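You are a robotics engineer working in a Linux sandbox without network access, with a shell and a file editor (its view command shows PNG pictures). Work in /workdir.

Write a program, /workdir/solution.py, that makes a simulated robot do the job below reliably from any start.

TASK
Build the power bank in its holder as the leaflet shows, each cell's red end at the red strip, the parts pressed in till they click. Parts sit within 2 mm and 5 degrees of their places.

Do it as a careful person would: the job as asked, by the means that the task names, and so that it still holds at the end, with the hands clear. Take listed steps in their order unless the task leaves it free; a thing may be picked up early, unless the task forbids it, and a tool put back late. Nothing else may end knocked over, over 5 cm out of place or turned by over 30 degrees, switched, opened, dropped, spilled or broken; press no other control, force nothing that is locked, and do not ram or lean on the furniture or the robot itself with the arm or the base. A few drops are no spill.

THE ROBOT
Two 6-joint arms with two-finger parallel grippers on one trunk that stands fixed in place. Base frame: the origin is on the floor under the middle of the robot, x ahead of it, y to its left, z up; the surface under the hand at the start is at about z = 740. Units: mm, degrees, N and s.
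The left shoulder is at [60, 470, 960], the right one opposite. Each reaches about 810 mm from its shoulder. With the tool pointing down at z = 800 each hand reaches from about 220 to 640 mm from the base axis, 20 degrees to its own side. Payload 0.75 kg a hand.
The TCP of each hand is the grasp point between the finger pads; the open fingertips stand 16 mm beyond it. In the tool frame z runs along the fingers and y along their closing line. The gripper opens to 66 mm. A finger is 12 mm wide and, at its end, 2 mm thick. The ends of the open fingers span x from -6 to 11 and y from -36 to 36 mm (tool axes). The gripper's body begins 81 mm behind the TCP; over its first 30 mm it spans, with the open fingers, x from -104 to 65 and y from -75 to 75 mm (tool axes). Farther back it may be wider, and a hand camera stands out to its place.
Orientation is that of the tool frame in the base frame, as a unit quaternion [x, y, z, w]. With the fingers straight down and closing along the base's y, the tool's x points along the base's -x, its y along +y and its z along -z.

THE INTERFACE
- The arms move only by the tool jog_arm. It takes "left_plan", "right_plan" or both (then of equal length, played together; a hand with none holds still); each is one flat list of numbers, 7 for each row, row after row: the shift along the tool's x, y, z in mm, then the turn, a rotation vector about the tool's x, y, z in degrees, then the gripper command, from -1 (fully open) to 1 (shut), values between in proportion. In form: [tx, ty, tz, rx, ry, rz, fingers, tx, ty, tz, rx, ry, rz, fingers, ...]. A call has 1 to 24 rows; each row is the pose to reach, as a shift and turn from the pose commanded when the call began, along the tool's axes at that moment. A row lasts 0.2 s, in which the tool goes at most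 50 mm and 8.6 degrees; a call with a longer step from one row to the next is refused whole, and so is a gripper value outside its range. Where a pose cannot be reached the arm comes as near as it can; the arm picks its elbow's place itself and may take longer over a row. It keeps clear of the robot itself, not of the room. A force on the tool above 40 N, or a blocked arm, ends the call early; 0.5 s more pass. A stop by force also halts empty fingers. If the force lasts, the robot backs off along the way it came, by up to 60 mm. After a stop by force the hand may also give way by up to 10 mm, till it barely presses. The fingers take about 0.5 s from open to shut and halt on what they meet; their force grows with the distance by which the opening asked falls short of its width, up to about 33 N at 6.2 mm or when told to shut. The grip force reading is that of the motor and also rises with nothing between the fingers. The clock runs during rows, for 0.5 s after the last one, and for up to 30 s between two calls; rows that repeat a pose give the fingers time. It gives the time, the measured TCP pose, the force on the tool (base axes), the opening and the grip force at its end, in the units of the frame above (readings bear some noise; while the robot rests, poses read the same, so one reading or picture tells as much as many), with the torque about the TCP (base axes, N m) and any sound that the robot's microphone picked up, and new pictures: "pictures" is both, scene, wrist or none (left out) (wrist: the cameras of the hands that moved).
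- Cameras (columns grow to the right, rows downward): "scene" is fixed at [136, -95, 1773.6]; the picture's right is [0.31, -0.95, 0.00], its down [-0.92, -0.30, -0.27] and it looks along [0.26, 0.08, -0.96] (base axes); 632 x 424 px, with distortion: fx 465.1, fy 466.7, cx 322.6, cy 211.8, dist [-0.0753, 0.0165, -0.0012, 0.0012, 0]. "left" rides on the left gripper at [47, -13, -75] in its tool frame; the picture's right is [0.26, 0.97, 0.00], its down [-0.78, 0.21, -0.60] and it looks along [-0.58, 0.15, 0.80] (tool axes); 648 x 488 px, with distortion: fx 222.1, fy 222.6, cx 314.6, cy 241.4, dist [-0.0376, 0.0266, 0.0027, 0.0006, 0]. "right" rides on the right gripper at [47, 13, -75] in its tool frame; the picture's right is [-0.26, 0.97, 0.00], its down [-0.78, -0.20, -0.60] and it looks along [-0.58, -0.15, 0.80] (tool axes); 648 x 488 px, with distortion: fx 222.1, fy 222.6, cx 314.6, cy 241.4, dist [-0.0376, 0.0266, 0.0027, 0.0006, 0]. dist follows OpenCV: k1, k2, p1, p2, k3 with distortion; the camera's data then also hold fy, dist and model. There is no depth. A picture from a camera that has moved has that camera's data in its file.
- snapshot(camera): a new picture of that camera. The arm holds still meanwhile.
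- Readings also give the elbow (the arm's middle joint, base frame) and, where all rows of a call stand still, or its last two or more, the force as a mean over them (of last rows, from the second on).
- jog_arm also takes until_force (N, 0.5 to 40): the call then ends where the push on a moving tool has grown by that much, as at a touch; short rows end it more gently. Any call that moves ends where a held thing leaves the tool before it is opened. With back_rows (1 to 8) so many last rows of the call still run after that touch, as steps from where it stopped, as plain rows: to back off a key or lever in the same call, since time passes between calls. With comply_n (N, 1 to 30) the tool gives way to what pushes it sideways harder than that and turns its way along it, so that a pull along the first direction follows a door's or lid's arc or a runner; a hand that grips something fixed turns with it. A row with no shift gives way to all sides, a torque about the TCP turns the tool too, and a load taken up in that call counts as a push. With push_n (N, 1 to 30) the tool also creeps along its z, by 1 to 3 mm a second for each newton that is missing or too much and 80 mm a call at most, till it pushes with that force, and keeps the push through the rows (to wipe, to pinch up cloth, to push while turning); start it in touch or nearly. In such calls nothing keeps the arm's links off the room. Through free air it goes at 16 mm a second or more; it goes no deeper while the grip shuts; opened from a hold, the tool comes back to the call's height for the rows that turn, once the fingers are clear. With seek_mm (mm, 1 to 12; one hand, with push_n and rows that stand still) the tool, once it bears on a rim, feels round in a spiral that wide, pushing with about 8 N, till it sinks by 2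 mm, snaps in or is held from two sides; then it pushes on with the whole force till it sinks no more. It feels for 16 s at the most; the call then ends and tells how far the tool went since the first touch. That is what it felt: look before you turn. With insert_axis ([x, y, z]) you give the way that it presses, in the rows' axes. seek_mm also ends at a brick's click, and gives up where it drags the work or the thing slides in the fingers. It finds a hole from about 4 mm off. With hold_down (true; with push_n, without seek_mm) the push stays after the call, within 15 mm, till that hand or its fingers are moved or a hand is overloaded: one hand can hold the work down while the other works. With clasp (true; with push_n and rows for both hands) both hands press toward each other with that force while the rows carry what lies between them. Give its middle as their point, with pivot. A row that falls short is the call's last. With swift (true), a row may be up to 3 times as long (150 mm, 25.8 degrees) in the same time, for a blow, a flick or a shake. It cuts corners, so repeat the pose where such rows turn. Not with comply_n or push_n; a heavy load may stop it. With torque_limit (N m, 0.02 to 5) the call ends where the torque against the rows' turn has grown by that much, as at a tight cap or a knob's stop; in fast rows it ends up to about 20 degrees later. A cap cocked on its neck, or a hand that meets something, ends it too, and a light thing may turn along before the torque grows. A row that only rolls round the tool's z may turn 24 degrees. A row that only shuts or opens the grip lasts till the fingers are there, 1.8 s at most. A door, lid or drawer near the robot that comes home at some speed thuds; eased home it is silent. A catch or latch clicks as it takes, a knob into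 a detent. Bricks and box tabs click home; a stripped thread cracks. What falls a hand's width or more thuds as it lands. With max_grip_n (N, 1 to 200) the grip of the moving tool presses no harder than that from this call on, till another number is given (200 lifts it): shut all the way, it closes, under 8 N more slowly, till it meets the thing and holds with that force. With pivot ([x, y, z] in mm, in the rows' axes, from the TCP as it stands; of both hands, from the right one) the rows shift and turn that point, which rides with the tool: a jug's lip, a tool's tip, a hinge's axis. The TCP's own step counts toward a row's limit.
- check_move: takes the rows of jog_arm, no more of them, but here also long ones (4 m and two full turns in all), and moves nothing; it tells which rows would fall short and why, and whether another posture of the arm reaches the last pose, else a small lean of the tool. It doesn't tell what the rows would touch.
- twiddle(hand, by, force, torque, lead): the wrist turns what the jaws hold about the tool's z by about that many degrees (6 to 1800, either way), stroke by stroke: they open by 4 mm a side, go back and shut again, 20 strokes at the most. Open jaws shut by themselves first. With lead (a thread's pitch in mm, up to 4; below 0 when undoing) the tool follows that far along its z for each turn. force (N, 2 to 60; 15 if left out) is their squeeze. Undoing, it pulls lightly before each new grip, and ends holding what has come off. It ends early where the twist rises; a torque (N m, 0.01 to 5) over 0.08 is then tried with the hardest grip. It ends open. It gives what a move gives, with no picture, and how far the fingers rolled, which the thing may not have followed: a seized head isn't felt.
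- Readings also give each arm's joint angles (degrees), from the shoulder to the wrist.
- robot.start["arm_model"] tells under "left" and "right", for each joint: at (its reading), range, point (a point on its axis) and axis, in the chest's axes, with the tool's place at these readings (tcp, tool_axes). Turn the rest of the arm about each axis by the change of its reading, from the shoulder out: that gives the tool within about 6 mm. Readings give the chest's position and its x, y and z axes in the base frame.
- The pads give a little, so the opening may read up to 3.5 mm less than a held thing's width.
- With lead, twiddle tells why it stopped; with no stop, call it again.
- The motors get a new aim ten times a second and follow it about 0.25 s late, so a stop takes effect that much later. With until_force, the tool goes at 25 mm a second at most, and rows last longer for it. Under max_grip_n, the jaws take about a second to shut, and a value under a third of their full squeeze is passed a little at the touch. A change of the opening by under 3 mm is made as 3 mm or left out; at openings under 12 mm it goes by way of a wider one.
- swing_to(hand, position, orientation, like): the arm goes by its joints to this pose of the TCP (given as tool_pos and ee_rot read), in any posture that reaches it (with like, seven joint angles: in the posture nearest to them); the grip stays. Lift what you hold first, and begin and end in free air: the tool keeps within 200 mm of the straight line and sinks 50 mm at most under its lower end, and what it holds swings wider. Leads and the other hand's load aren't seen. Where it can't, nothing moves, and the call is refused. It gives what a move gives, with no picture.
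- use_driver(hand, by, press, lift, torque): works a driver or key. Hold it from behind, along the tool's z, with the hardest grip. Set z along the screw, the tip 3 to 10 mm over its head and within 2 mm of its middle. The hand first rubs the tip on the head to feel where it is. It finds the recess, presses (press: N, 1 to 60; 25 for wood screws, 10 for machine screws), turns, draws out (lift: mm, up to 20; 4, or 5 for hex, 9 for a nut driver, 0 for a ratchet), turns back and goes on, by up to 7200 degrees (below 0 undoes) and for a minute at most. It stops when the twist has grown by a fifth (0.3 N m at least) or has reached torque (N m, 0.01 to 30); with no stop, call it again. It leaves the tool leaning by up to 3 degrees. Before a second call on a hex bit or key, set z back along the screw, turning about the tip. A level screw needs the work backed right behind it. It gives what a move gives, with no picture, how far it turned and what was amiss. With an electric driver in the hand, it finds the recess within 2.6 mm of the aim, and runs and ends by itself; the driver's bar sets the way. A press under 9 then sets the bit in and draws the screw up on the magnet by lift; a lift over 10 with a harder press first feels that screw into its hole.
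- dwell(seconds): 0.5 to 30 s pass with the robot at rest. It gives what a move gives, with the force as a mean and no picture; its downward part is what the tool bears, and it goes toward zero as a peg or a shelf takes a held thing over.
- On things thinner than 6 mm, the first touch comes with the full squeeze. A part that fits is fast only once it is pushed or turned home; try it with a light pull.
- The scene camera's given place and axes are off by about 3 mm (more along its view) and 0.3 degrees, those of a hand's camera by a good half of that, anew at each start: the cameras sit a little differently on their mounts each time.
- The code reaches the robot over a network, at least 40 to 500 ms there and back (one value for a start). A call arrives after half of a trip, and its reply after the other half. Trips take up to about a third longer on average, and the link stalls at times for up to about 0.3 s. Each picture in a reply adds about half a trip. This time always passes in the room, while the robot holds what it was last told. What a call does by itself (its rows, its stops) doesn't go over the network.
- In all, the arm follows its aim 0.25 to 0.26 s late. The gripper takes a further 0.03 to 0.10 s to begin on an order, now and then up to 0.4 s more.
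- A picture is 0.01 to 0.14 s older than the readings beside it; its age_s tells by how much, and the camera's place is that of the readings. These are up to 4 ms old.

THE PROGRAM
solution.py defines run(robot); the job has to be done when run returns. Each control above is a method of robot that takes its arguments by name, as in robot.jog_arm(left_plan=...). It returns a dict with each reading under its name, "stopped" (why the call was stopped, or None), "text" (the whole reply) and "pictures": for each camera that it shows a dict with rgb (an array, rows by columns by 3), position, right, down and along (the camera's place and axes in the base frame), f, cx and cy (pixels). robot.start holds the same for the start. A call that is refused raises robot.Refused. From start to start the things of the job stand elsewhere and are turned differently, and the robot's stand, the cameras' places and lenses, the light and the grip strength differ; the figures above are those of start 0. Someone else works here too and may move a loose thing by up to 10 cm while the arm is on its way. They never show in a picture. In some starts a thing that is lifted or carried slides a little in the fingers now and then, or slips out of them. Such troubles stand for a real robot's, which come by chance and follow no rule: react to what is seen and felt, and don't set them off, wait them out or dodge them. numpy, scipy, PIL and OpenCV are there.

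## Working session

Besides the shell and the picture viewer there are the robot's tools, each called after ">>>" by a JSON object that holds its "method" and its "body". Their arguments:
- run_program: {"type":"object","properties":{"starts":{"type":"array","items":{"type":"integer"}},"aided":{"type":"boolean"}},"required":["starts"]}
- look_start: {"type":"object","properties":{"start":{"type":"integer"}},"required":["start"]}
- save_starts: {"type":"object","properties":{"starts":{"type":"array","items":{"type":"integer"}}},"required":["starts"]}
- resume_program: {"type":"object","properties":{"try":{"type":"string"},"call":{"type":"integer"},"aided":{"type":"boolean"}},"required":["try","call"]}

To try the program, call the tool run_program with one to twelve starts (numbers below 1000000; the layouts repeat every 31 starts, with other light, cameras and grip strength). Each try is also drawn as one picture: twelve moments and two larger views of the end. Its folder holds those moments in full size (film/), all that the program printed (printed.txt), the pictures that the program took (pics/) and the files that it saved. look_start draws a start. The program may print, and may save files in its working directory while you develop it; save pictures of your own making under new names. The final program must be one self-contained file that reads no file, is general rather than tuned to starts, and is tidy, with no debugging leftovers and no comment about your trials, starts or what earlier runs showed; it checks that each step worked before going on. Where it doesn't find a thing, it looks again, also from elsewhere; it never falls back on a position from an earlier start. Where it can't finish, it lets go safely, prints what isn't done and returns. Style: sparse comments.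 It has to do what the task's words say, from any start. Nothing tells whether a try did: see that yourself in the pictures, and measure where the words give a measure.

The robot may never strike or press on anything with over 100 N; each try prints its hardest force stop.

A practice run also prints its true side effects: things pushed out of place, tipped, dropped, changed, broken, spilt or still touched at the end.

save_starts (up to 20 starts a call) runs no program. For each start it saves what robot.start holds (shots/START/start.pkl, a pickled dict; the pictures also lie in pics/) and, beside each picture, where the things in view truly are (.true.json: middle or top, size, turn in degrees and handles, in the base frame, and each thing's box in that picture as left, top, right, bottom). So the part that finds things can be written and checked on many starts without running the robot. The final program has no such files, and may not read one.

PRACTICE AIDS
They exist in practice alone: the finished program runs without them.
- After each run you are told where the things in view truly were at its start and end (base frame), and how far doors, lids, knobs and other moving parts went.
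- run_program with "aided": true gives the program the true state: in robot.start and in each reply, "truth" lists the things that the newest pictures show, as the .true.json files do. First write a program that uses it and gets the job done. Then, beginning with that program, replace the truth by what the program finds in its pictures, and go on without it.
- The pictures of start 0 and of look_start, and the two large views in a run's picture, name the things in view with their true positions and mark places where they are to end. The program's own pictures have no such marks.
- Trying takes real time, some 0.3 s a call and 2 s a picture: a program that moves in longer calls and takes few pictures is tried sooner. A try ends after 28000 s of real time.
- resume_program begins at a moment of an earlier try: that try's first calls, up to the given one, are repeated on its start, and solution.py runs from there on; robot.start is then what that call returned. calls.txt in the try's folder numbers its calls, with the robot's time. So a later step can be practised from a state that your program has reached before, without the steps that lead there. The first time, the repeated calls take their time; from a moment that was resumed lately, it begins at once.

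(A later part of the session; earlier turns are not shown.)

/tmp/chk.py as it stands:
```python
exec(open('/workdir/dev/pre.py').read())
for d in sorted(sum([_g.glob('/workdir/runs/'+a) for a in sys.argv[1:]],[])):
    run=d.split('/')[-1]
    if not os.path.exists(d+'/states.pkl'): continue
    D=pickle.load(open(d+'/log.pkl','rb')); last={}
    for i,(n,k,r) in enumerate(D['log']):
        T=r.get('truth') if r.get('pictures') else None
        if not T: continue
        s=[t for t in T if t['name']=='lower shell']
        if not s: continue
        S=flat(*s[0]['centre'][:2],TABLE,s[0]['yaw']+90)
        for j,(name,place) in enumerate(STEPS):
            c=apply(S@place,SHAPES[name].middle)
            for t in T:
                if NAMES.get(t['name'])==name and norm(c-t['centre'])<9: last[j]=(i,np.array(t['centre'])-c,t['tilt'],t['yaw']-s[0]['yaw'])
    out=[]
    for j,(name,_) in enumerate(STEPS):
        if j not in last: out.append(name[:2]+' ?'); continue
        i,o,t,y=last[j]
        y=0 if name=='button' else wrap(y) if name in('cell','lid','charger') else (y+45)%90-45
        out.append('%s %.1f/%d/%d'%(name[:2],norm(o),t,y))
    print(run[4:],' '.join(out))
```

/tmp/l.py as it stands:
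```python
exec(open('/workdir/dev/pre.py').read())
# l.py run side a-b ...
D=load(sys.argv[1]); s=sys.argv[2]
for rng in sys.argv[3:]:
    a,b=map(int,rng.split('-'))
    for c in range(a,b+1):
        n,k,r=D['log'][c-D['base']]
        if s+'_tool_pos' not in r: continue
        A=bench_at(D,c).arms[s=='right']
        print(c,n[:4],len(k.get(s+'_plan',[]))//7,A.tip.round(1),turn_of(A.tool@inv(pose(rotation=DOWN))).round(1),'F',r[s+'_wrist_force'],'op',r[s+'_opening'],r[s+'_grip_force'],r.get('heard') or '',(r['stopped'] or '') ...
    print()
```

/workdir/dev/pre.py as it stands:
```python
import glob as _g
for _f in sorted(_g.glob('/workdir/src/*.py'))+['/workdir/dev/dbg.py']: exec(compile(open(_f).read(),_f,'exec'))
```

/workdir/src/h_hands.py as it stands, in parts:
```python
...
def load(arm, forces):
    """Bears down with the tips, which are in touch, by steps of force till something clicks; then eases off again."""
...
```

>>> {"method": "run_program", "body": {"starts": [176,164,165,166,167,182], "aided": true}}

```text
start 176: the program ran to its end; ended at 1645 s after 761 calls; force stops 0; side effects: none; picture: runs/081_start176/film.png
truly, at the start (base frame, mm): red contact strip middle [650.0, 201.0, 754.0], turned -91.0 degrees; white contact strip middle [604.0, 202.0, 754.0], turned -91.0 degrees; protection board middle [505.0, -217.0, 754.0], turned -81.0 degrees; round cell middle [401.0, 288.0, 755.0], turned 105.0 degrees; round cell middle [341.0, 202.0, 749.0], turned 173.0 degrees; round cell middle [319.0, 17.0, 749.0], turned 175.0 degrees; round cell middle [526.0, 258.0, 755.0], turned -91.0 degrees; round cell middle [535.0, 142.0, 757.0], turned 71.0 degrees; round cell middle [464.0, 67.0, 749.0], turned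 -6.0 degrees; charger board middle [492.0, -303.0, 759.0], turned -85.0 degrees; charge gauge middle [600.0, -268.0, 745.0], turned 138.0 degrees; torch module middle [660.0, -144.0, 745.0], turned 8.0 degrees; upper shell middle [391.0, -42.0, 767.0], turned -86.0 degrees; lower shell middle [535.0, -35.0, 762.0], turned -90.0 degrees; parts board middle [440.0, -263.0, 747.0], turned -81.0 degrees; thumb nut middle [450.0, 345.0, 758.0], turned -90.0 degrees
truly, at the end (base frame, mm): upper shell middle [535.0, -35.0, 773.0], turned -90.0 degrees; thumb nut middle [450.0, 495.0, 758.0], turned -90.0 degrees; thumb nut middle [450.0, 445.0, 758.0], turned -90.0 degrees; thumb nut middle [450.0, 395.0, 758.0], turned -90.0 degrees; rubber cushion middle [498.0, 495.0, 755.0], turned -90.0 degrees; rubber cushion middle [498.0, 445.0, 755.0], turned -90.0 degrees; rubber cushion middle [498.0, 395.0, 755.0], turned -90.0 degrees; thumb nut middle [450.0, 345.0, 758.0], turned -90.0 degrees; rubber cushion middle [498.0, 345.0, 755.0], turned -90.0 degrees; parts board middle [540.0, 420.0, 748.0], turned -90.0 degrees; stop peg middle [542.0, 345.0, 760.0], turned -90.0 degrees; cross bar middle [585.0, 420.0, 759.0], turned 0.0 degrees; clamp base middle [525.0, 645.0, 770.0], turned -90.0 degrees; parts board middle [438.0, -264.0, 747.0], turned -81.0 degrees; cross bar middle [629.0, 420.0, 759.0], turned 0.0 degrees; parts board middle [534.0, 204.0, 746.0], turned -91.0 degrees
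213 SET DOWN
213 FETCH True
The power bank is built.
steps ch73 to115 ga195 bu258 gu292 re389 wh431 ce492 ce541 ce583 ce620 ce654 ce689 li757 | clicks 11 calls 761 cpu 112

start 164: the program ran to its end; ended at 1624 s after 698 calls; force stops 0; side effects: none; picture: runs/081_start164/film.png
truly, at the start (base frame, mm): red contact strip middle [577.0, 188.0, 754.0], turned -88.0 degrees; white contact strip middle [532.0, 186.0, 754.0], turned -88.0 degrees; protection board middle [546.0, -247.0, 754.0], turned -91.0 degrees; round cell middle [278.0, 281.0, 749.0], turned -27.0 degrees; round cell middle [292.0, 143.0, 753.0], turned -104.0 degrees; round cell middle [322.0, 35.0, 749.0], turned 91.0 degrees; round cell middle [450.0, 237.0, 755.0], turned -88.0 degrees; round cell middle [452.0, 183.0, 755.0], turned -88.0 degrees; round cell middle [513.0, 143.0, 755.0], turned -155.0 degrees; charger board middle [517.0, -329.0, 759.0], turned -95.0 degrees; charge gauge middle [432.0, -317.0, 751.0], turned -137.0 degrees; power button middle [391.0, 8.0, 744.0], turned -147.0 degrees; torch module middle [411.0, -58.0, 745.0], turned 167.0 degrees; upper shell middle [317.0, -59.0, 767.0], turned -87.0 degrees; thumb nut middle [400.0, 345.0, 758.0], turned -90.0 degrees; parts board middle [459.0, 183.0, 746.0], turned -88.0 degrees
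truly, at the end (base frame, mm): upper shell middle [485.0, -35.0, 773.0], turned -90.0 degrees; thumb nut middle [400.0, 445.0, 758.0], turned -90.0 degrees; thumb nut middle [400.0, 495.0, 758.0], turned -90.0 degrees; thumb nut middle [400.0, 395.0, 758.0], turned -90.0 degrees; rubber cushion middle [448.0, 445.0, 755.0], turned -90.0 degrees; rubber cushion middle [448.0, 495.0, 755.0], turned -90.0 degrees; stop peg middle [492.0, 445.0, 760.0], turned -90.0 degrees; stop peg middle [492.0, 495.0, 760.0], turned -90.0 degrees; rubber cushion middle [448.0, 395.0, 755.0], turned -90.0 degrees; stop peg middle [492.0, 395.0, 760.0], turned -90.0 degrees; thumb nut middle [400.0, 345.0, 758.0], turned -90.0 degrees; parts board middle [490.0, 420.0, 748.0], turned -90.0 degrees; rubber cushion middle [448.0, 345.0, 755.0], turned -90.0 degrees; cross bar middle [535.0, 420.0, 759.0], turned 0.0 degrees; stop peg middle [492.0, 345.0, 760.0], turned -90.0 degrees; cross bar middle [579.0, 420.0, 759.0], turned 0.0 degrees
139 SETBACK in find_hold the gauge is not seen in the fingers
261 SETBACK in seat the button does not go in
472 SETBACK in rest stopped in row 7 (left hand): the held thing left the tool; the commanded pose is now the measured one
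626 SHOVE True [76.  3. -3.]
The power bank is built.
steps ch74 to122 ga187 bu308 gu336 re373 wh412 ce462 ce526 ce557 ce585 ce613 ce665 li694 | clicks 11 calls 698 cpu 144

start 165: the program ran to its end; ended at 1629 s after 680 calls; force stops 0; side effects: none; picture: runs/081_start165/film.png
truly, at the start (base frame, mm): red contact strip middle [578.0, 250.0, 754.0], turned -90.0 degrees; white contact strip middle [532.0, 250.0, 754.0], turned -90.0 degrees; protection board middle [549.0, -209.0, 754.0], turned -91.0 degrees; round cell middle [409.0, 308.0, 755.0], turned 167.0 degrees; round cell middle [355.0, 250.0, 755.0], turned 90.0 degrees; round cell middle [335.0, 105.0, 749.0], turned 102.0 degrees; round cell middle [453.0, 304.0, 755.0], turned -90.0 degrees; round cell middle [475.0, 248.0, 757.0], turned 67.0 degrees; round cell middle [470.0, 147.0, 752.0], turned -62.0 degrees; charger board middle [521.0, -291.0, 759.0], turned -95.0 degrees; charge gauge middle [390.0, -58.0, 745.0], turned 26.0 degrees; power button middle [663.0, -272.0, 744.0], turned -22.0 degrees; torch module middle [316.0, -267.0, 745.0], turned -66.0 degrees; upper shell middle [310.0, -35.0, 767.0], turned -92.0 degrees; parts board middle [310.0, -35.0, 756.0], turned -90.0 degrees; lower shell middle [485.0, 15.0, 762.0], turned -90.0 degrees
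truly, at the end (base frame, mm): upper shell middle [485.0, 15.0, 773.0], turned -90.0 degrees; thumb nut middle [400.0, 445.0, 758.0], turned -90.0 degrees; thumb nut middle [400.0, 395.0, 758.0], turned -90.0 degrees; rubber cushion middle [448.0, 445.0, 755.0], turned -90.0 degrees; stop peg middle [492.0, 445.0, 760.0], turned -90.0 degrees; stop peg middle [492.0, 495.0, 760.0], turned -90.0 degrees; rubber cushion middle [448.0, 395.0, 755.0], turned -90.0 degrees; stop peg middle [492.0, 395.0, 760.0], turned -90.0 degrees; parts board middle [490.0, 470.0, 748.0], turned -90.0 degrees; cross bar middle [535.0, 470.0, 759.0], turned 0.0 degrees; cross bar middle [579.0, 470.0, 759.0], turned 0.0 degrees; parts board middle [461.0, 250.0, 746.0], turned -90.0 degrees; parts board middle [477.0, -243.0, 747.0], turned -91.0 degrees
244 SETBACK in seat the button does not go in
The power bank is built.
steps ch76 to118 ga170 bu290 gu330 re371 wh409 ce458 ce490 ce529 ce562 ce588 ce618 li676 | clicks 11 calls 680 cpu 103

start 166: the program ran to its end; ended at 1620 s after 666 calls; force stops 0; side effects: none; picture: runs/081_start166/film.png
truly, at the start (base frame, mm): red contact strip middle [597.0, 238.0, 754.0], turned -92.0 degrees; white contact strip middle [551.0, 240.0, 754.0], turned -92.0 degrees; protection board middle [577.0, -169.0, 754.0], turned -85.0 degrees; round cell middle [376.0, 299.0, 755.0], turned -92.0 degrees; round cell middle [374.0, 245.0, 755.0], turned 88.0 degrees; round cell middle [291.0, 283.0, 749.0], turned -177.0 degrees; round cell middle [474.0, 296.0, 755.0], turned -92.0 degrees; round cell middle [472.0, 242.0, 755.0], turned -92.0 degrees; round cell middle [400.0, 51.0, 749.0], turned 88.0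 degrees; charger board middle [558.0, -255.0, 759.0], turned -88.0 degrees; charge gauge middle [356.0, -181.0, 745.0], turned -161.0 degrees; power button middle [322.0, -233.0, 744.0], turned -55.0 degrees; torch module middle [389.0, 33.0, 745.0], turned 169.0 degrees; upper shell middle [318.0, -10.0, 767.0], turned -94.0 degrees; parts board middle [479.0, 242.0, 746.0], turned -92.0 degrees; thumb nut middle [400.0, 395.0, 758.0], turned -90.0 degrees
truly, at the end (base frame, mm): upper shell middle [485.0, 15.0, 773.0], turned -90.0 degrees; thumb nut middle [400.0, 495.0, 758.0], turned -90.0 degrees; thumb nut middle [400.0, 445.0, 758.0], turned -90.0 degrees; thumb nut middle [400.0, 545.0, 758.0], turned -90.0 degrees; thumb nut middle [400.0, 395.0, 758.0], turned -90.0 degrees; rubber cushion middle [448.0, 495.0, 755.0], turned -90.0 degrees; rubber cushion middle [448.0, 445.0, 755.0], turned -90.0 degrees; stop peg middle [492.0, 495.0, 760.0], turned -90.0 degrees; stop peg middle [492.0, 445.0, 760.0], turned -90.0 degrees; rubber cushion middle [448.0, 545.0, 755.0], turned -90.0 degrees; rubber cushion middle [448.0, 395.0, 755.0], turned -90.0 degrees; stop peg middle [492.0, 545.0, 760.0], turned -90.0 degrees; stop peg middle [492.0, 395.0, 760.0], turned -90.0 degrees; parts board middle [490.0, 470.0, 748.0], turned -90.0 degrees; cross bar middle [535.0, 470.0, 759.0], turned 0.0 degrees; cross bar middle [579.0, 470.0, 759.0], turned 0.0 degrees
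263 SETBACK in seat the button does not go in
The power bank is built.
steps ch79 to144 ga194 bu310 gu348 re390 wh426 ce466 ce494 ce527 ce559 ce591 ce623 li662 | clicks 11 calls 666 cpu 105

start 167: the program ran to its end; ended at 1685 s after 715 calls; force stops 0; side effects: none; picture: runs/081_start167/film.png
truly, at the start (base frame, mm): red contact strip middle [586.0, 284.0, 754.0], turned -94.0 degrees; white contact strip middle [541.0, 288.0, 754.0], turned -94.0 degrees; protection board middle [562.0, -120.0, 754.0], turned -85.0 degrees; round cell middle [304.0, 354.0, 753.0], turned -107.0 degrees; round cell middle [443.0, 273.0, 755.0], turned -106.0 degrees; round cell middle [238.0, 204.0, 749.0], turned 34.0 degrees; round cell middle [466.0, 348.0, 755.0], turned -94.0 degrees; round cell middle [462.0, 294.0, 755.0], turned -94.0 degrees; round cell middle [506.0, 225.0, 755.0], turned 165.0 degrees; charger board middle [542.0, -205.0, 759.0], turned -89.0 degrees; charge gauge middle [396.0, -146.0, 751.0], turned -179.0 degrees; power button middle [327.0, -171.0, 744.0], turned 156.0 degrees; torch module middle [267.0, -80.0, 745.0], turned 142.0 degrees; upper shell middle [320.0, 61.0, 767.0], turned -104.0 degrees; parts board middle [469.0, 293.0, 746.0], turned -94.0 degrees; thumb nut middle [400.0, 445.0, 758.0], turned -90.0 degrees
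truly, at the end (base frame, mm): upper shell middle [485.0, 65.0, 773.0], turned -90.0 degrees; thumb nut middle [400.0, 495.0, 758.0], turned -90.0 degrees; thumb nut middle [400.0, 445.0, 758.0], turned -90.0 degrees; thumb nut middle [400.0, 545.0, 758.0], turned -90.0 degrees; rubber cushion middle [448.0, 495.0, 755.0], turned -90.0 degrees; rubber cushion middle [448.0, 445.0, 755.0], turned -90.0 degrees; stop peg middle [492.0, 495.0, 760.0], turned -90.0 degrees; stop peg middle [492.0, 445.0, 760.0], turned -90.0 degrees; rubber cushion middle [448.0, 545.0, 755.0], turned -90.0 degrees; stop peg middle [492.0, 545.0, 760.0], turned -90.0 degrees; thumb nut middle [400.0, 595.0, 758.0], turned -90.0 degrees; parts board middle [490.0, 520.0, 748.0], turned -90.0 degrees; cross bar middle [535.0, 520.0, 759.0], turned 0.0 degrees; stop peg middle [492.0, 595.0, 760.0], turned -90.0 degrees; cross bar middle [579.0, 520.0, 759.0], turned 0.0 degrees; parts board middle [469.0, 293.0, 746.0], turned -94.0 degrees
303 SETBACK in seat the button does not go in
486 SETBACK in seat stopped in row 11 (left hand): the held thing left the tool; the commanded pose is now the measured one
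The power bank is built.
steps ch74 to125 ga191 bu358 gu401 re439 wh477 ce527 ce561 ce589 ce617 ce646 ce677 li711 | clicks 11 calls 715 cpu 109

start 182: the program ran to its end; ended at 1875 s after 817 calls; force stops 1, the hardest at 40 N; side effects: none; picture: runs/081_start182/film.png
truly, at the start (base frame, mm): red contact strip middle [614.0, 206.0, 754.0], turned -91.0 degrees; white contact strip middle [568.0, 207.0, 754.0], turned -91.0 degrees; protection board middle [568.0, -249.0, 754.0], turned -103.0 degrees; round cell middle [308.0, 230.0, 749.0], turned -11.0 degrees; round cell middle [444.0, 206.0, 755.0], turned 18.0 degrees; round cell middle [284.0, 96.0, 749.0], turned 40.0 degrees; round cell middle [460.0, 271.0, 755.0], turned 152.0 degrees; round cell middle [489.0, 209.0, 755.0], turned -91.0 degrees; round cell middle [468.0, 98.0, 749.0], turned 62.0 degrees; charger board middle [523.0, -324.0, 759.0], turned -107.0 degrees; charge gauge middle [389.0, -278.0, 751.0], turned -168.0 degrees; power button middle [652.0, -74.0, 744.0], turned -40.0 degrees; torch module middle [635.0, -200.0, 745.0], turned -176.0 degrees; upper shell middle [342.0, 8.0, 767.0], turned -94.0 degrees; parts board middle [496.0, 209.0, 746.0], turned -91.0 degrees; thumb nut middle [450.0, 345.0, 758.0], turned -90.0 degrees
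truly, at the end (base frame, mm): upper shell middle [535.0, -35.0, 773.0], turned -90.0 degrees; thumb nut middle [450.0, 445.0, 758.0], turned -90.0 degrees; thumb nut middle [450.0, 495.0, 758.0], turned -90.0 degrees; thumb nut middle [450.0, 395.0, 758.0], turned -90.0 degrees; rubber cushion middle [498.0, 445.0, 755.0], turned -90.0 degrees; rubber cushion middle [498.0, 495.0, 755.0], turned -90.0 degrees; thumb nut middle [450.0, 345.0, 758.0], turned -90.0 degrees; rubber cushion middle [498.0, 395.0, 755.0], turned -90.0 degrees; stop peg middle [542.0, 445.0, 760.0], turned -90.0 degrees; stop peg middle [542.0, 495.0, 760.0], turned -90.0 degrees; stop peg middle [542.0, 395.0, 760.0], turned -90.0 degrees; rubber cushion middle [498.0, 345.0, 755.0], turned -90.0 degrees; parts board middle [540.0, 420.0, 748.0], turned -90.0 degrees; stop peg middle [542.0, 345.0, 760.0], turned -90.0 degrees; cross bar middle [585.0, 420.0, 759.0], turned 0.0 degrees; clamp base middle [525.0, 645.0, 770.0], turned -90.0 degrees
46 SETBACK in check_grip the charger is not in the fingers as it should be
105 LOOKED OVER 1 0
224 SET DOWN
224 FETCH True
304 SETBACK in seat the button does not go in
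486 SETBACK in rest stopped in row 6 (left hand): the held thing left the tool; the commanded pose is now the measured one
672 SETBACK in seat stopped in row 1 (right hand): the held thing left the tool; the commanded pose is now the measured one
The power bank is built.
steps ch89 to154 ga202 bu343 gu382 re426 wh471 ce546 ce601 ce645 ce713 ce751 ce784 li814 | clicks 11 calls 817 cpu 118
```

```bash
cd /workdir && awk '$1>=36 && $1<=106' runs/081_start182/trace.txt | cut -c1-170 | grep -v "STOCK\|picked\|bearing\|look \["; python /tmp/l.py 081_start182 right 40-47 78-89; python /tmp/chk.py '081*'
```

```text
38  refit [-0.  -0.5 -0.1] [ 1. -1. -0.] sc 0.80 sh 0.69 [ 523.2 -322.2  757.5] z[-0.02 -0.03  1.  ] h-16 true [ 523 -324  759] t0 y-107 755-763
39  refit [-0.2  0.4 -0. ] [0. 0. 0.] sc 0.91 sh 0.77 [ 523.  -321.8  757.5] z[-0.01 -0.04  1.  ] h-16 true [ 523 -324  759] t0 y-107 755-763
46 SETBACK in check_grip the charger is not in the fingers as it should be
54 EXAMINE charger True [ 525.3 -322.6  757.2] z[ 0. -0.  1.] h-15 true [ 525 -324  759] t0 y-105 755-763
54 PLAN charger pick:r/16@11 seat:r/16@11
56  refit [0.1 1.  0.3] [ 1.  0. -0.] sc 0.84 sh 0.68 [ 525.4 -321.5  757.4] z[ 0.01 -0.01  1.  ] h-15 true [ 525 -324  759] t0 y-105 755-763
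57  refit [-0.2 -0.2 -0.1] [ 0. -0.  0.] sc 0.77 sh 0.67 [ 525.2 -321.8  757.4] z[ 0.   -0.01  1.  ] h-15 true [ 525 -324  759] t0 y-105 755-763
64  hold d [-0.5  0.2  0.6] [ 0.2 -1.2  0.2] sh 0.63 op 11.8 true [ 524 -324  791] t0 y-106 788-795
64 PLAN charger seat:r/15@11
65  hold d [ 0.3 -0.  -0.3] [ 0.3  0.4 -0.1] sh 0.57 op 11.8 true [ 535 -108  785] t2 y-90 781-789
73  load False 1 [ 0.4  0.4 -0.8] [10.1, 6.3, 8.1] 
74  touch [0.  0.5 0. ] ends [0.  0.7 0.3] [ 0.   0.2 -0.3] true [ 535 -106  763] t2 y-90 759-768
87  load True 2 [-2.5 -0.6 -3.6] [-3.5, -2.4, 16.8] 
89  pressed home charger True
89 DONE charger
94  in place charger True 0.69 true [ 535 -107  763] t0 y-91 760-767
103  load True 2 [ 0.3  0.4 -1.3] [-3.6, -2.8, 16.9] 
105  pressed home charger True
105 LOOKED OVER 1 0
40 jog_ 6 [ 530.2 -332.3  762.9] [  17.    12.4 -104.8] F [-0.3, -0.2, 2.9] op 18.4 0.1  
41 jog_ 3 [ 532.2 -332.6  763.8] [  16.7   12.4 -105. ] F [-9.0, -0.9, 1.5] op 18.4 0.1  
42 jog_ 5 [ 530.9 -332.1  760.5] [  16.8   12.6 -104.7] F [0.8, 0.5, 2.5] op 18.4 0.0  
43 jog_ 4 [ 530.1 -333.   763.8] [  16.6   12.5 -104.5] F [3.6, -0.6, -6.3] op 18.4 0.1  
44 jog_ 5 [ 532.1 -332.3  759.7] [  17.1   12.3 -104.8] F [-10.3, -2.4, 3.9] op 18.4 0.1  
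45 jog_ 2 [ 533.7 -331.2  760.9] [  17.4   12.5 -104.9] F [-5.5, -0.8, 2.6] op 18.4 0.0  
46 jog_ 3 [ 534.  -331.2  761.6] [  17.4   12.4 -104.8] F [-8.2, -0.3, 2.6] op 0.0 25.4  
47 jog_ 3 [ 534.3 -331.5  761.6] [  17.4   12.3 -104.7] F [-7.2, -2.3, 2.0] op 26.0 0.2  

78 swin 0 [ 544.8 -112.1  781.3] [ 12.7 -11.3  90.3] F [-11.6, -6.5, -1.2] op 16.8 0.0  
79 jog_ 20 [ 533.2 -100.7  773.1] [-16.   -3.4 171.9] F [-5.7, -5.2, 2.8] op 0.0 26.2  
80 jog_ 7 [ 532.5 -101.3  764.2] [-17.4  -3.9 172.1] F [15.0, 10.6, -3.5] op 0.0 25.8  
81 jog_ 3 [ 535.  -100.8  768.4] [-18.1  -3.9 171.9] F [7.2, 3.0, -5.4] op 0.0 25.0  
82 jog_ 3 [ 533.8 -101.2  766.7] [-18.   -3.7 171.9] F [3.4, 1.8, 2.2] op 0.0 25.7  
83 jog_ 3 [ 534.2 -101.2  768.1] [-17.6  -3.3 171.9] F [-11.7, -9.7, 1.2] op 0.0 26.4  
84 jog_ 7 [ 533.8 -100.8  763.3] [-18.1  -3.9 172.1] F [3.6, 2.5, 2.0] op 0.0 25.8  
85 jog_ 3 [ 531.8 -101.4  759.5] [-17.7  -3.5 172.3] F [9.8, 7.6, 9.1] op 0.0 25.6  
86 jog_ 3 [ 531.8 -101.4  759.2] [-17.7  -3.1 172.3] F [-3.5, -2.4, 16.8] op 0.0 26.2 snap 
87 jog_ 2 [ 531.3 -101.3  759.7] [-17.4  -3.1 172.3] F [-7.1, -5.8, 1.5] op 0.0 25.1  
88 jog_ 8 [ 530.1 -101.5  778.2] [-16.8  -3.1 172.6] F [0.4, 0.7, -6.1] op 0.0 25.5 pop 
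89 jog_ 8 [ 529.3 -103.1  810. ] [-16.8  -3.  172.4] F [7.4, 5.4, -4.6] op 0.0 25.9  

start164 ch 1.4/0/0 to 1.9/0/-1 ga 1.4/0/0 bu 1.6/0/0 gu 0.5/0/0 re 0.6/0/0 wh 0.9/0/0 ce 1.2/97/-178 ce 1.2/71/1 ce 0.7/141/-180 ce 0.4/30/0 ce 0.4/17/0 ce 0.4/0/1 li 1.6/0/0
start165 ch 0.5/0/0 to 1.2/0/0 ga 1.0/0/0 bu 1.6/0/0 gu 0.5/0/0 re 1.1/5/0 wh 0.6/0/0 ce 1.1/17/0 ce 1.1/26/1 ce 0.4/17/0 ce 0.4/6/1 ce 0.4/7/0 ce 0.4/174/-179 li 1.8/0/0
start166 ch 0.5/0/0 to 1.2/0/-1 ga 1.4/0/0 bu 1.6/0/0 gu 1.1/0/0 re 0.6/0/0 wh 0.6/0/0 ce 1.1/83/1 ce 1.1/41/0 ce 0.4/17/0 ce 0.4/17/0 ce 0.4/17/0 ce 0.4/31/0 li 2.1/0/0
start167 ch 1.4/0/0 to 1.9/0/0 ga 1.4/0/0 bu 1.6/0/0 gu 0.5/0/0 re 1.1/5/0 wh 0.9/0/0 ce 1.2/85/3 ce 1.2/128/-180 ce 0.7/5/0 ce 0.7/14/0 ce 0.7/145/-180 ce 0.4/5/0 li 1.6/0/0
start176 ch 1.4/0/0 to 1.9/0/-2 ga 1.4/0/0 bu 2.1/0/0 gu 0.5/0/0 re 0.6/0/0 wh 1.4/0/0 ce 1.2/16/1 ce 1.2/5/0 ce 0.7/41/0 ce 0.7/28/0 ce 0.7/17/0 ce 0.4/35/1 li 1.6/0/0
start182 ch 0.5/0/-1 to 1.2/0/0 ga 1.0/0/0 bu 1.6/0/0 gu 0.5/0/0 re 0.6/0/0 wh 1.4/0/0 ce 1.1/107/179 ce 1.1/6/-1 ce 0.4/84/3 ce 1.1/105/-177 ce 0.4/23/0 ce 0.4/40/1 li 1.6/0/0
```

```bash
cd /workdir && cat /tmp/chk.py; python - <<'EOF'
import pickle
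for run in ('081_start165','081_start167'):
    D=pickle.load(open(f'/workdir/runs/{run}/log.pkl','rb')); last=None
    for c,(n,k,r) in enumerate(D['log']):
        for t in r.get('truth',[]):
            if t['name']=='red contact strip' and c>355:
                s=(tuple(t['centre']),t['yaw'],t['tilt'],tuple(t['foot_top_z']))
                if s!=last: print(run,c,s); last=s
                lc=c
    print('last seen',lc,len(D['log']))
EOF
```

```text
exec(open('/workdir/dev/pre.py').read())
for d in sorted(sum([_g.glob('/workdir/runs/'+a) for a in sys.argv[1:]],[])):
    run=d.split('/')[-1]
    if not os.path.exists(d+'/states.pkl'): continue
    D=pickle.load(open(d+'/log.pkl','rb')); last={}
    for i,(n,k,r) in enumerate(D['log']):
        T=r.get('truth') if r.get('pictures') else None
        if not T: continue
        s=[t for t in T if t['name']=='lower shell']
        if not s: continue
        S=flat(*s[0]['centre'][:2],TABLE,s[0]['yaw']+90)
        for j,(name,place) in enumerate(STEPS):
            c=apply(S@place,SHAPES[name].middle)
            for t in T:
                if NAMES.get(t['name'])==name and norm(c-t['centre'])<9: last[j]=(i,np.array(t['centre'])-c,t['tilt'],t['yaw']-s[0]['yaw'])
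    out=[]
    for j,(name,_) in enumerate(STEPS):
        if j not in last: out.append(name[:2]+' ?'); continue
        i,o,t,y=last[j]
        y=0 if name=='button' else wrap(y) if name in('cell','lid','charger') else (y+45)%90-45
        out.append('%s %.1f/%d/%d'%(name[:2],norm(o),t,y))
    print(run[4:],' '.join(out))
081_start165 356 ((519.0, 34.0, 777.0), -90.0, 0, (769.0, 786.0))
081_start165 357 ((519.0, 36.0, 772.0), -90.0, 0, (763.0, 780.0))
081_start165 358 ((520.0, 36.0, 770.0), -90.0, 1, (762.0, 779.0))
081_start165 359 ((520.0, 36.0, 767.0), -90.0, 1, (758.0, 775.0))
081_start165 360 ((520.0, 36.0, 767.0), -90.0, 0, (758.0, 775.0))
081_start165 361 ((520.0, 36.0, 767.0), -90.0, 0, (758.0, 776.0))
081_start165 364 ((520.0, 36.0, 767.0), -90.0, 0, (758.0, 775.0))
081_start165 366 ((520.0, 35.0, 767.0), -90.0, 0, (758.0, 775.0))
081_start165 394 ((520.0, 36.0, 767.0), -90.0, 0, (758.0, 775.0))
081_start165 395 ((519.0, 36.0, 767.0), -90.0, 0, (758.0, 775.0))
081_start165 397 ((519.0, 36.0, 767.0), -90.0, 0, (758.0, 776.0))
081_start165 398 ((519.0, 36.0, 767.0), -90.0, 0, (758.0, 775.0))
081_start165 399 ((519.0, 36.0, 767.0), -90.0, 0, (758.0, 776.0))
081_start165 403 ((519.0, 36.0, 767.0), -90.0, 0, (758.0, 775.0))
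081_start165 443 ((520.0, 36.0, 767.0), -90.0, 2, (758.0, 775.0))
081_start165 445 ((519.0, 35.0, 767.0), -90.0, 0, (758.0, 775.0))
081_start165 446 ((519.0, 36.0, 767.0), -90.0, 0, (758.0, 775.0))
081_start165 449 ((519.0, 35.0, 767.0), -90.0, 0, (758.0, 775.0))
081_start165 455 ((519.0, 36.0, 767.0), -90.0, 0, (758.0, 775.0))
081_start165 457 ((519.0, 35.0, 767.0), -90.0, 0, (758.0, 775.0))
081_start165 475 ((519.0, 35.0, 767.0), -90.0, 6, (758.0, 775.0))
081_start165 476 ((519.0, 35.0, 767.0), -90.0, 3, (758.0, 775.0))
081_start165 477 ((519.0, 35.0, 767.0), -90.0, 0, (758.0, 775.0))
081_start165 487 ((519.0, 36.0, 767.0), -90.0, 2, (758.0, 777.0))
081_start165 488 ((519.0, 35.0, 767.0), -90.0, 0, (758.0, 775.0))
081_start165 514 ((520.0, 35.0, 767.0), -90.0, 0, (758.0, 775.0))
081_start165 521 ((520.0, 35.0, 767.0), -90.0, 0, (758.0, 776.0))
081_start165 522 ((519.0, 35.0, 767.0), -90.0, 1, (758.0, 776.0))
081_start165 523 ((519.0, 36.0, 767.0), -90.0, 0, (758.0, 775.0))
081_start165 524 ((519.0, 35.0, 767.0), -90.0, 0, (758.0, 775.0))
081_start165 525 ((519.0, 36.0, 767.0), -90.0, 1, (758.0, 776.0))
081_start165 526 ((518.0, 36.0, 767.0), -90.0, 1, (758.0, 776.0))
081_start165 527 ((519.0, 36.0, 767.0), -90.0, 1, (758.0, 776.0))
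081_start165 528 ((519.0, 36.0, 767.0), -90.0, 0, (758.0, 775.0))
081_start165 548 ((519.0, 36.0, 767.0), -90.0, 0, (758.0, 776.0))
081_start165 550 ((519.0, 36.0, 767.0), -90.0, 0, (758.0, 775.0))
081_start165 558 ((519.0, 36.0, 767.0), -90.0, 1, (758.0, 776.0))
081_start165 561 ((519.0, 36.0, 767.0), -90.0, 0, (758.0, 775.0))
081_start165 577 ((519.0, 36.0, 767.0), -90.0, 0, (758.0, 776.0))
081_start165 585 ((519.0, 36.0, 767.0), -91.0, 1, (758.0, 776.0))
081_start165 586 ((519.0, 36.0, 767.0), -90.0, 0, (758.0, 776.0))
081_start165 604 ((519.0, 35.0, 767.0), -90.0, 0, (758.0, 776.0))
081_start165 610 ((519.0, 36.0, 767.0), -90.0, 0, (758.0, 776.0))
081_start165 634 ((519.0, 36.0, 767.0), -90.0, 1, (758.0, 776.0))
081_start165 635 ((519.0, 36.0, 767.0), -90.0, 0, (758.0, 776.0))
081_start165 637 ((520.0, 36.0, 767.0), -90.0, 5, (758.0, 775.0))
081_start165 639 ((519.0, 36.0, 767.0), -90.0, 5, (758.0, 776.0))
081_start165 650 ((520.0, 36.0, 767.0), -90.0, 5, (758.0, 776.0))
081_start165 662 ((520.0, 36.0, 767.0), -90.0, 5, (758.0, 775.0))
081_start165 663 ((520.0, 36.0, 767.0), -90.0, 5, (758.0, 776.0))
081_start165 672 ((519.0, 36.0, 767.0), -90.0, 4, (758.0, 776.0))
081_start165 673 ((519.0, 36.0, 767.0), -90.0, 4, (758.0, 777.0))
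081_start165 674 ((518.0, 36.0, 767.0), -90.0, 1, (758.0, 777.0))
081_start165 675 ((518.0, 36.0, 767.0), -90.0, 1, (758.0, 776.0))
081_start165 676 ((519.0, 36.0, 767.0), -90.0, 0, (758.0, 776.0))
last seen 680 681
081_start167 356 ((586.0, 284.0, 754.0), -94.0, 0, (746.0, 763.0))
081_start167 408 ((587.0, 285.0, 754.0), -94.0, 1, (746.0, 763.0))
081_start167 409 ((586.0, 285.0, 788.0), -94.0, 0, (779.0, 797.0))
081_start167 410 ((519.0, 84.0, 797.0), -90.0, 1, (788.0, 806.0))
081_start167 411 ((519.0, 83.0, 797.0), -90.0, 1, (788.0, 806.0))
081_start167 414 ((518.0, 86.0, 785.0), -90.0, 1, (777.0, 794.0))
081_start167 416 ((517.0, 85.0, 777.0), -90.0, 0, (768.0, 786.0))
081_start167 417 ((518.0, 86.0, 778.0), -90.0, 0, (769.0, 786.0))
081_start167 418 ((519.0, 85.0, 780.0), -90.0, 1, (771.0, 789.0))
081_start167 419 ((519.0, 85.0, 781.0), -90.0, 1, (772.0, 790.0))
081_start167 421 ((519.0, 86.0, 779.0), -90.0, 1, (770.0, 788.0))
081_start167 422 ((519.0, 86.0, 778.0), -90.0, 1, (770.0, 787.0))
081_start167 423 ((519.0, 86.0, 778.0), -90.0, 1, (769.0, 787.0))
081_start167 424 ((519.0, 86.0, 776.0), -90.0, 0, (767.0, 784.0))
081_start167 425 ((520.0, 87.0, 775.0), -90.0, 0, (766.0, 784.0))
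081_start167 426 ((520.0, 87.0, 772.0), -90.0, 1, (764.0, 781.0))
081_start167 427 ((520.0, 86.0, 767.0), -90.0, 0, (758.0, 775.0))
081_start167 463 ((520.0, 87.0, 767.0), -90.0, 0, (758.0, 775.0))
081_start167 464 ((519.0, 87.0, 767.0), -90.0, 0, (758.0, 775.0))
081_start167 465 ((519.0, 87.0, 767.0), -90.0, 0, (758.0, 776.0))
081_start167 466 ((519.0, 86.0, 767.0), -90.0, 0, (758.0, 775.0))
081_start167 467 ((519.0, 87.0, 767.0), -90.0, 0, (758.0, 776.0))
081_start167 469 ((519.0, 86.0, 767.0), -90.0, 0, (758.0, 776.0))
081_start167 471 ((519.0, 87.0, 767.0), -90.0, 0, (758.0, 776.0))
081_start167 472 ((519.0, 86.0, 767.0), -90.0, 0, (758.0, 775.0))
081_start167 513 ((519.0, 86.0, 767.0), -90.0, 6, (758.0, 775.0))
081_start167 515 ((519.0, 86.0, 767.0), -90.0, 0, (758.0, 775.0))
081_start167 546 ((520.0, 86.0, 767.0), -90.0, 6, (758.0, 775.0))
081_start167 548 ((519.0, 86.0, 767.0), -90.0, 0, (758.0, 775.0))
081_start167 557 ((520.0, 86.0, 767.0), -90.0, 1, (758.0, 775.0))
081_start167 558 ((519.0, 86.0, 767.0), -90.0, 1, (758.0, 776.0))
081_start167 559 ((519.0, 86.0, 767.0), -90.0, 0, (758.0, 775.0))
081_start167 583 ((519.0, 86.0, 767.0), -90.0, 1, (758.0, 776.0))
081_start167 585 ((519.0, 86.0, 767.0), -90.0, 0, (758.0, 776.0))
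081_start167 586 ((518.0, 86.0, 767.0), -90.0, 1, (758.0, 776.0))
081_start167 587 ((519.0, 86.0, 767.0), -90.0, 0, (758.0, 776.0))
081_start167 588 ((519.0, 86.0, 767.0), -90.0, 0, (758.0, 775.0))
081_start167 603 ((519.0, 86.0, 767.0), -90.0, 0, (758.0, 776.0))
081_start167 605 ((519.0, 86.0, 767.0), -90.0, 0, (758.0, 775.0))
081_start167 609 ((519.0, 86.0, 767.0), -90.0, 0, (758.0, 776.0))
081_start167 613 ((519.0, 86.0, 767.0), -90.0, 1, (758.0, 776.0))
081_start167 616 ((519.0, 86.0, 767.0), -90.0, 0, (758.0, 775.0))
081_start167 633 ((520.0, 85.0, 767.0), -90.0, 0, (758.0, 776.0))
081_start167 636 ((519.0, 86.0, 767.0), -90.0, 0, (758.0, 776.0))
081_start167 640 ((519.0, 87.0, 767.0), -90.0, 0, (758.0, 776.0))
081_start167 642 ((519.0, 86.0, 767.0), -90.0, 0, (758.0, 776.0))
081_start167 664 ((520.0, 86.0, 767.0), -90.0, 4, (758.0, 776.0))
081_start167 666 ((519.0, 85.0, 767.0), -90.0, 0, (758.0, 776.0))
081_start167 673 ((519.0, 86.0, 767.0), -90.0, 0, (758.0, 776.0))
081_start167 694 ((519.0, 86.0, 767.0), -90.0, 2, (758.0, 776.0))
081_start167 695 ((519.0, 86.0, 767.0), -90.0, 0, (758.0, 776.0))
081_start167 697 ((518.0, 86.0, 767.0), -90.0, 0, (758.0, 775.0))
081_start167 698 ((520.0, 86.0, 767.0), -90.0, 4, (758.0, 776.0))
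081_start167 699 ((520.0, 86.0, 767.0), -90.0, 5, (758.0, 776.0))
081_start167 707 ((519.0, 86.0, 767.0), -90.0, 4, (758.0, 776.0))
081_start167 708 ((518.0, 87.0, 767.0), -90.0, 2, (758.0, 777.0))
081_start167 710 ((518.0, 87.0, 767.0), -90.0, 0, (758.0, 776.0))
last seen 715 716
```

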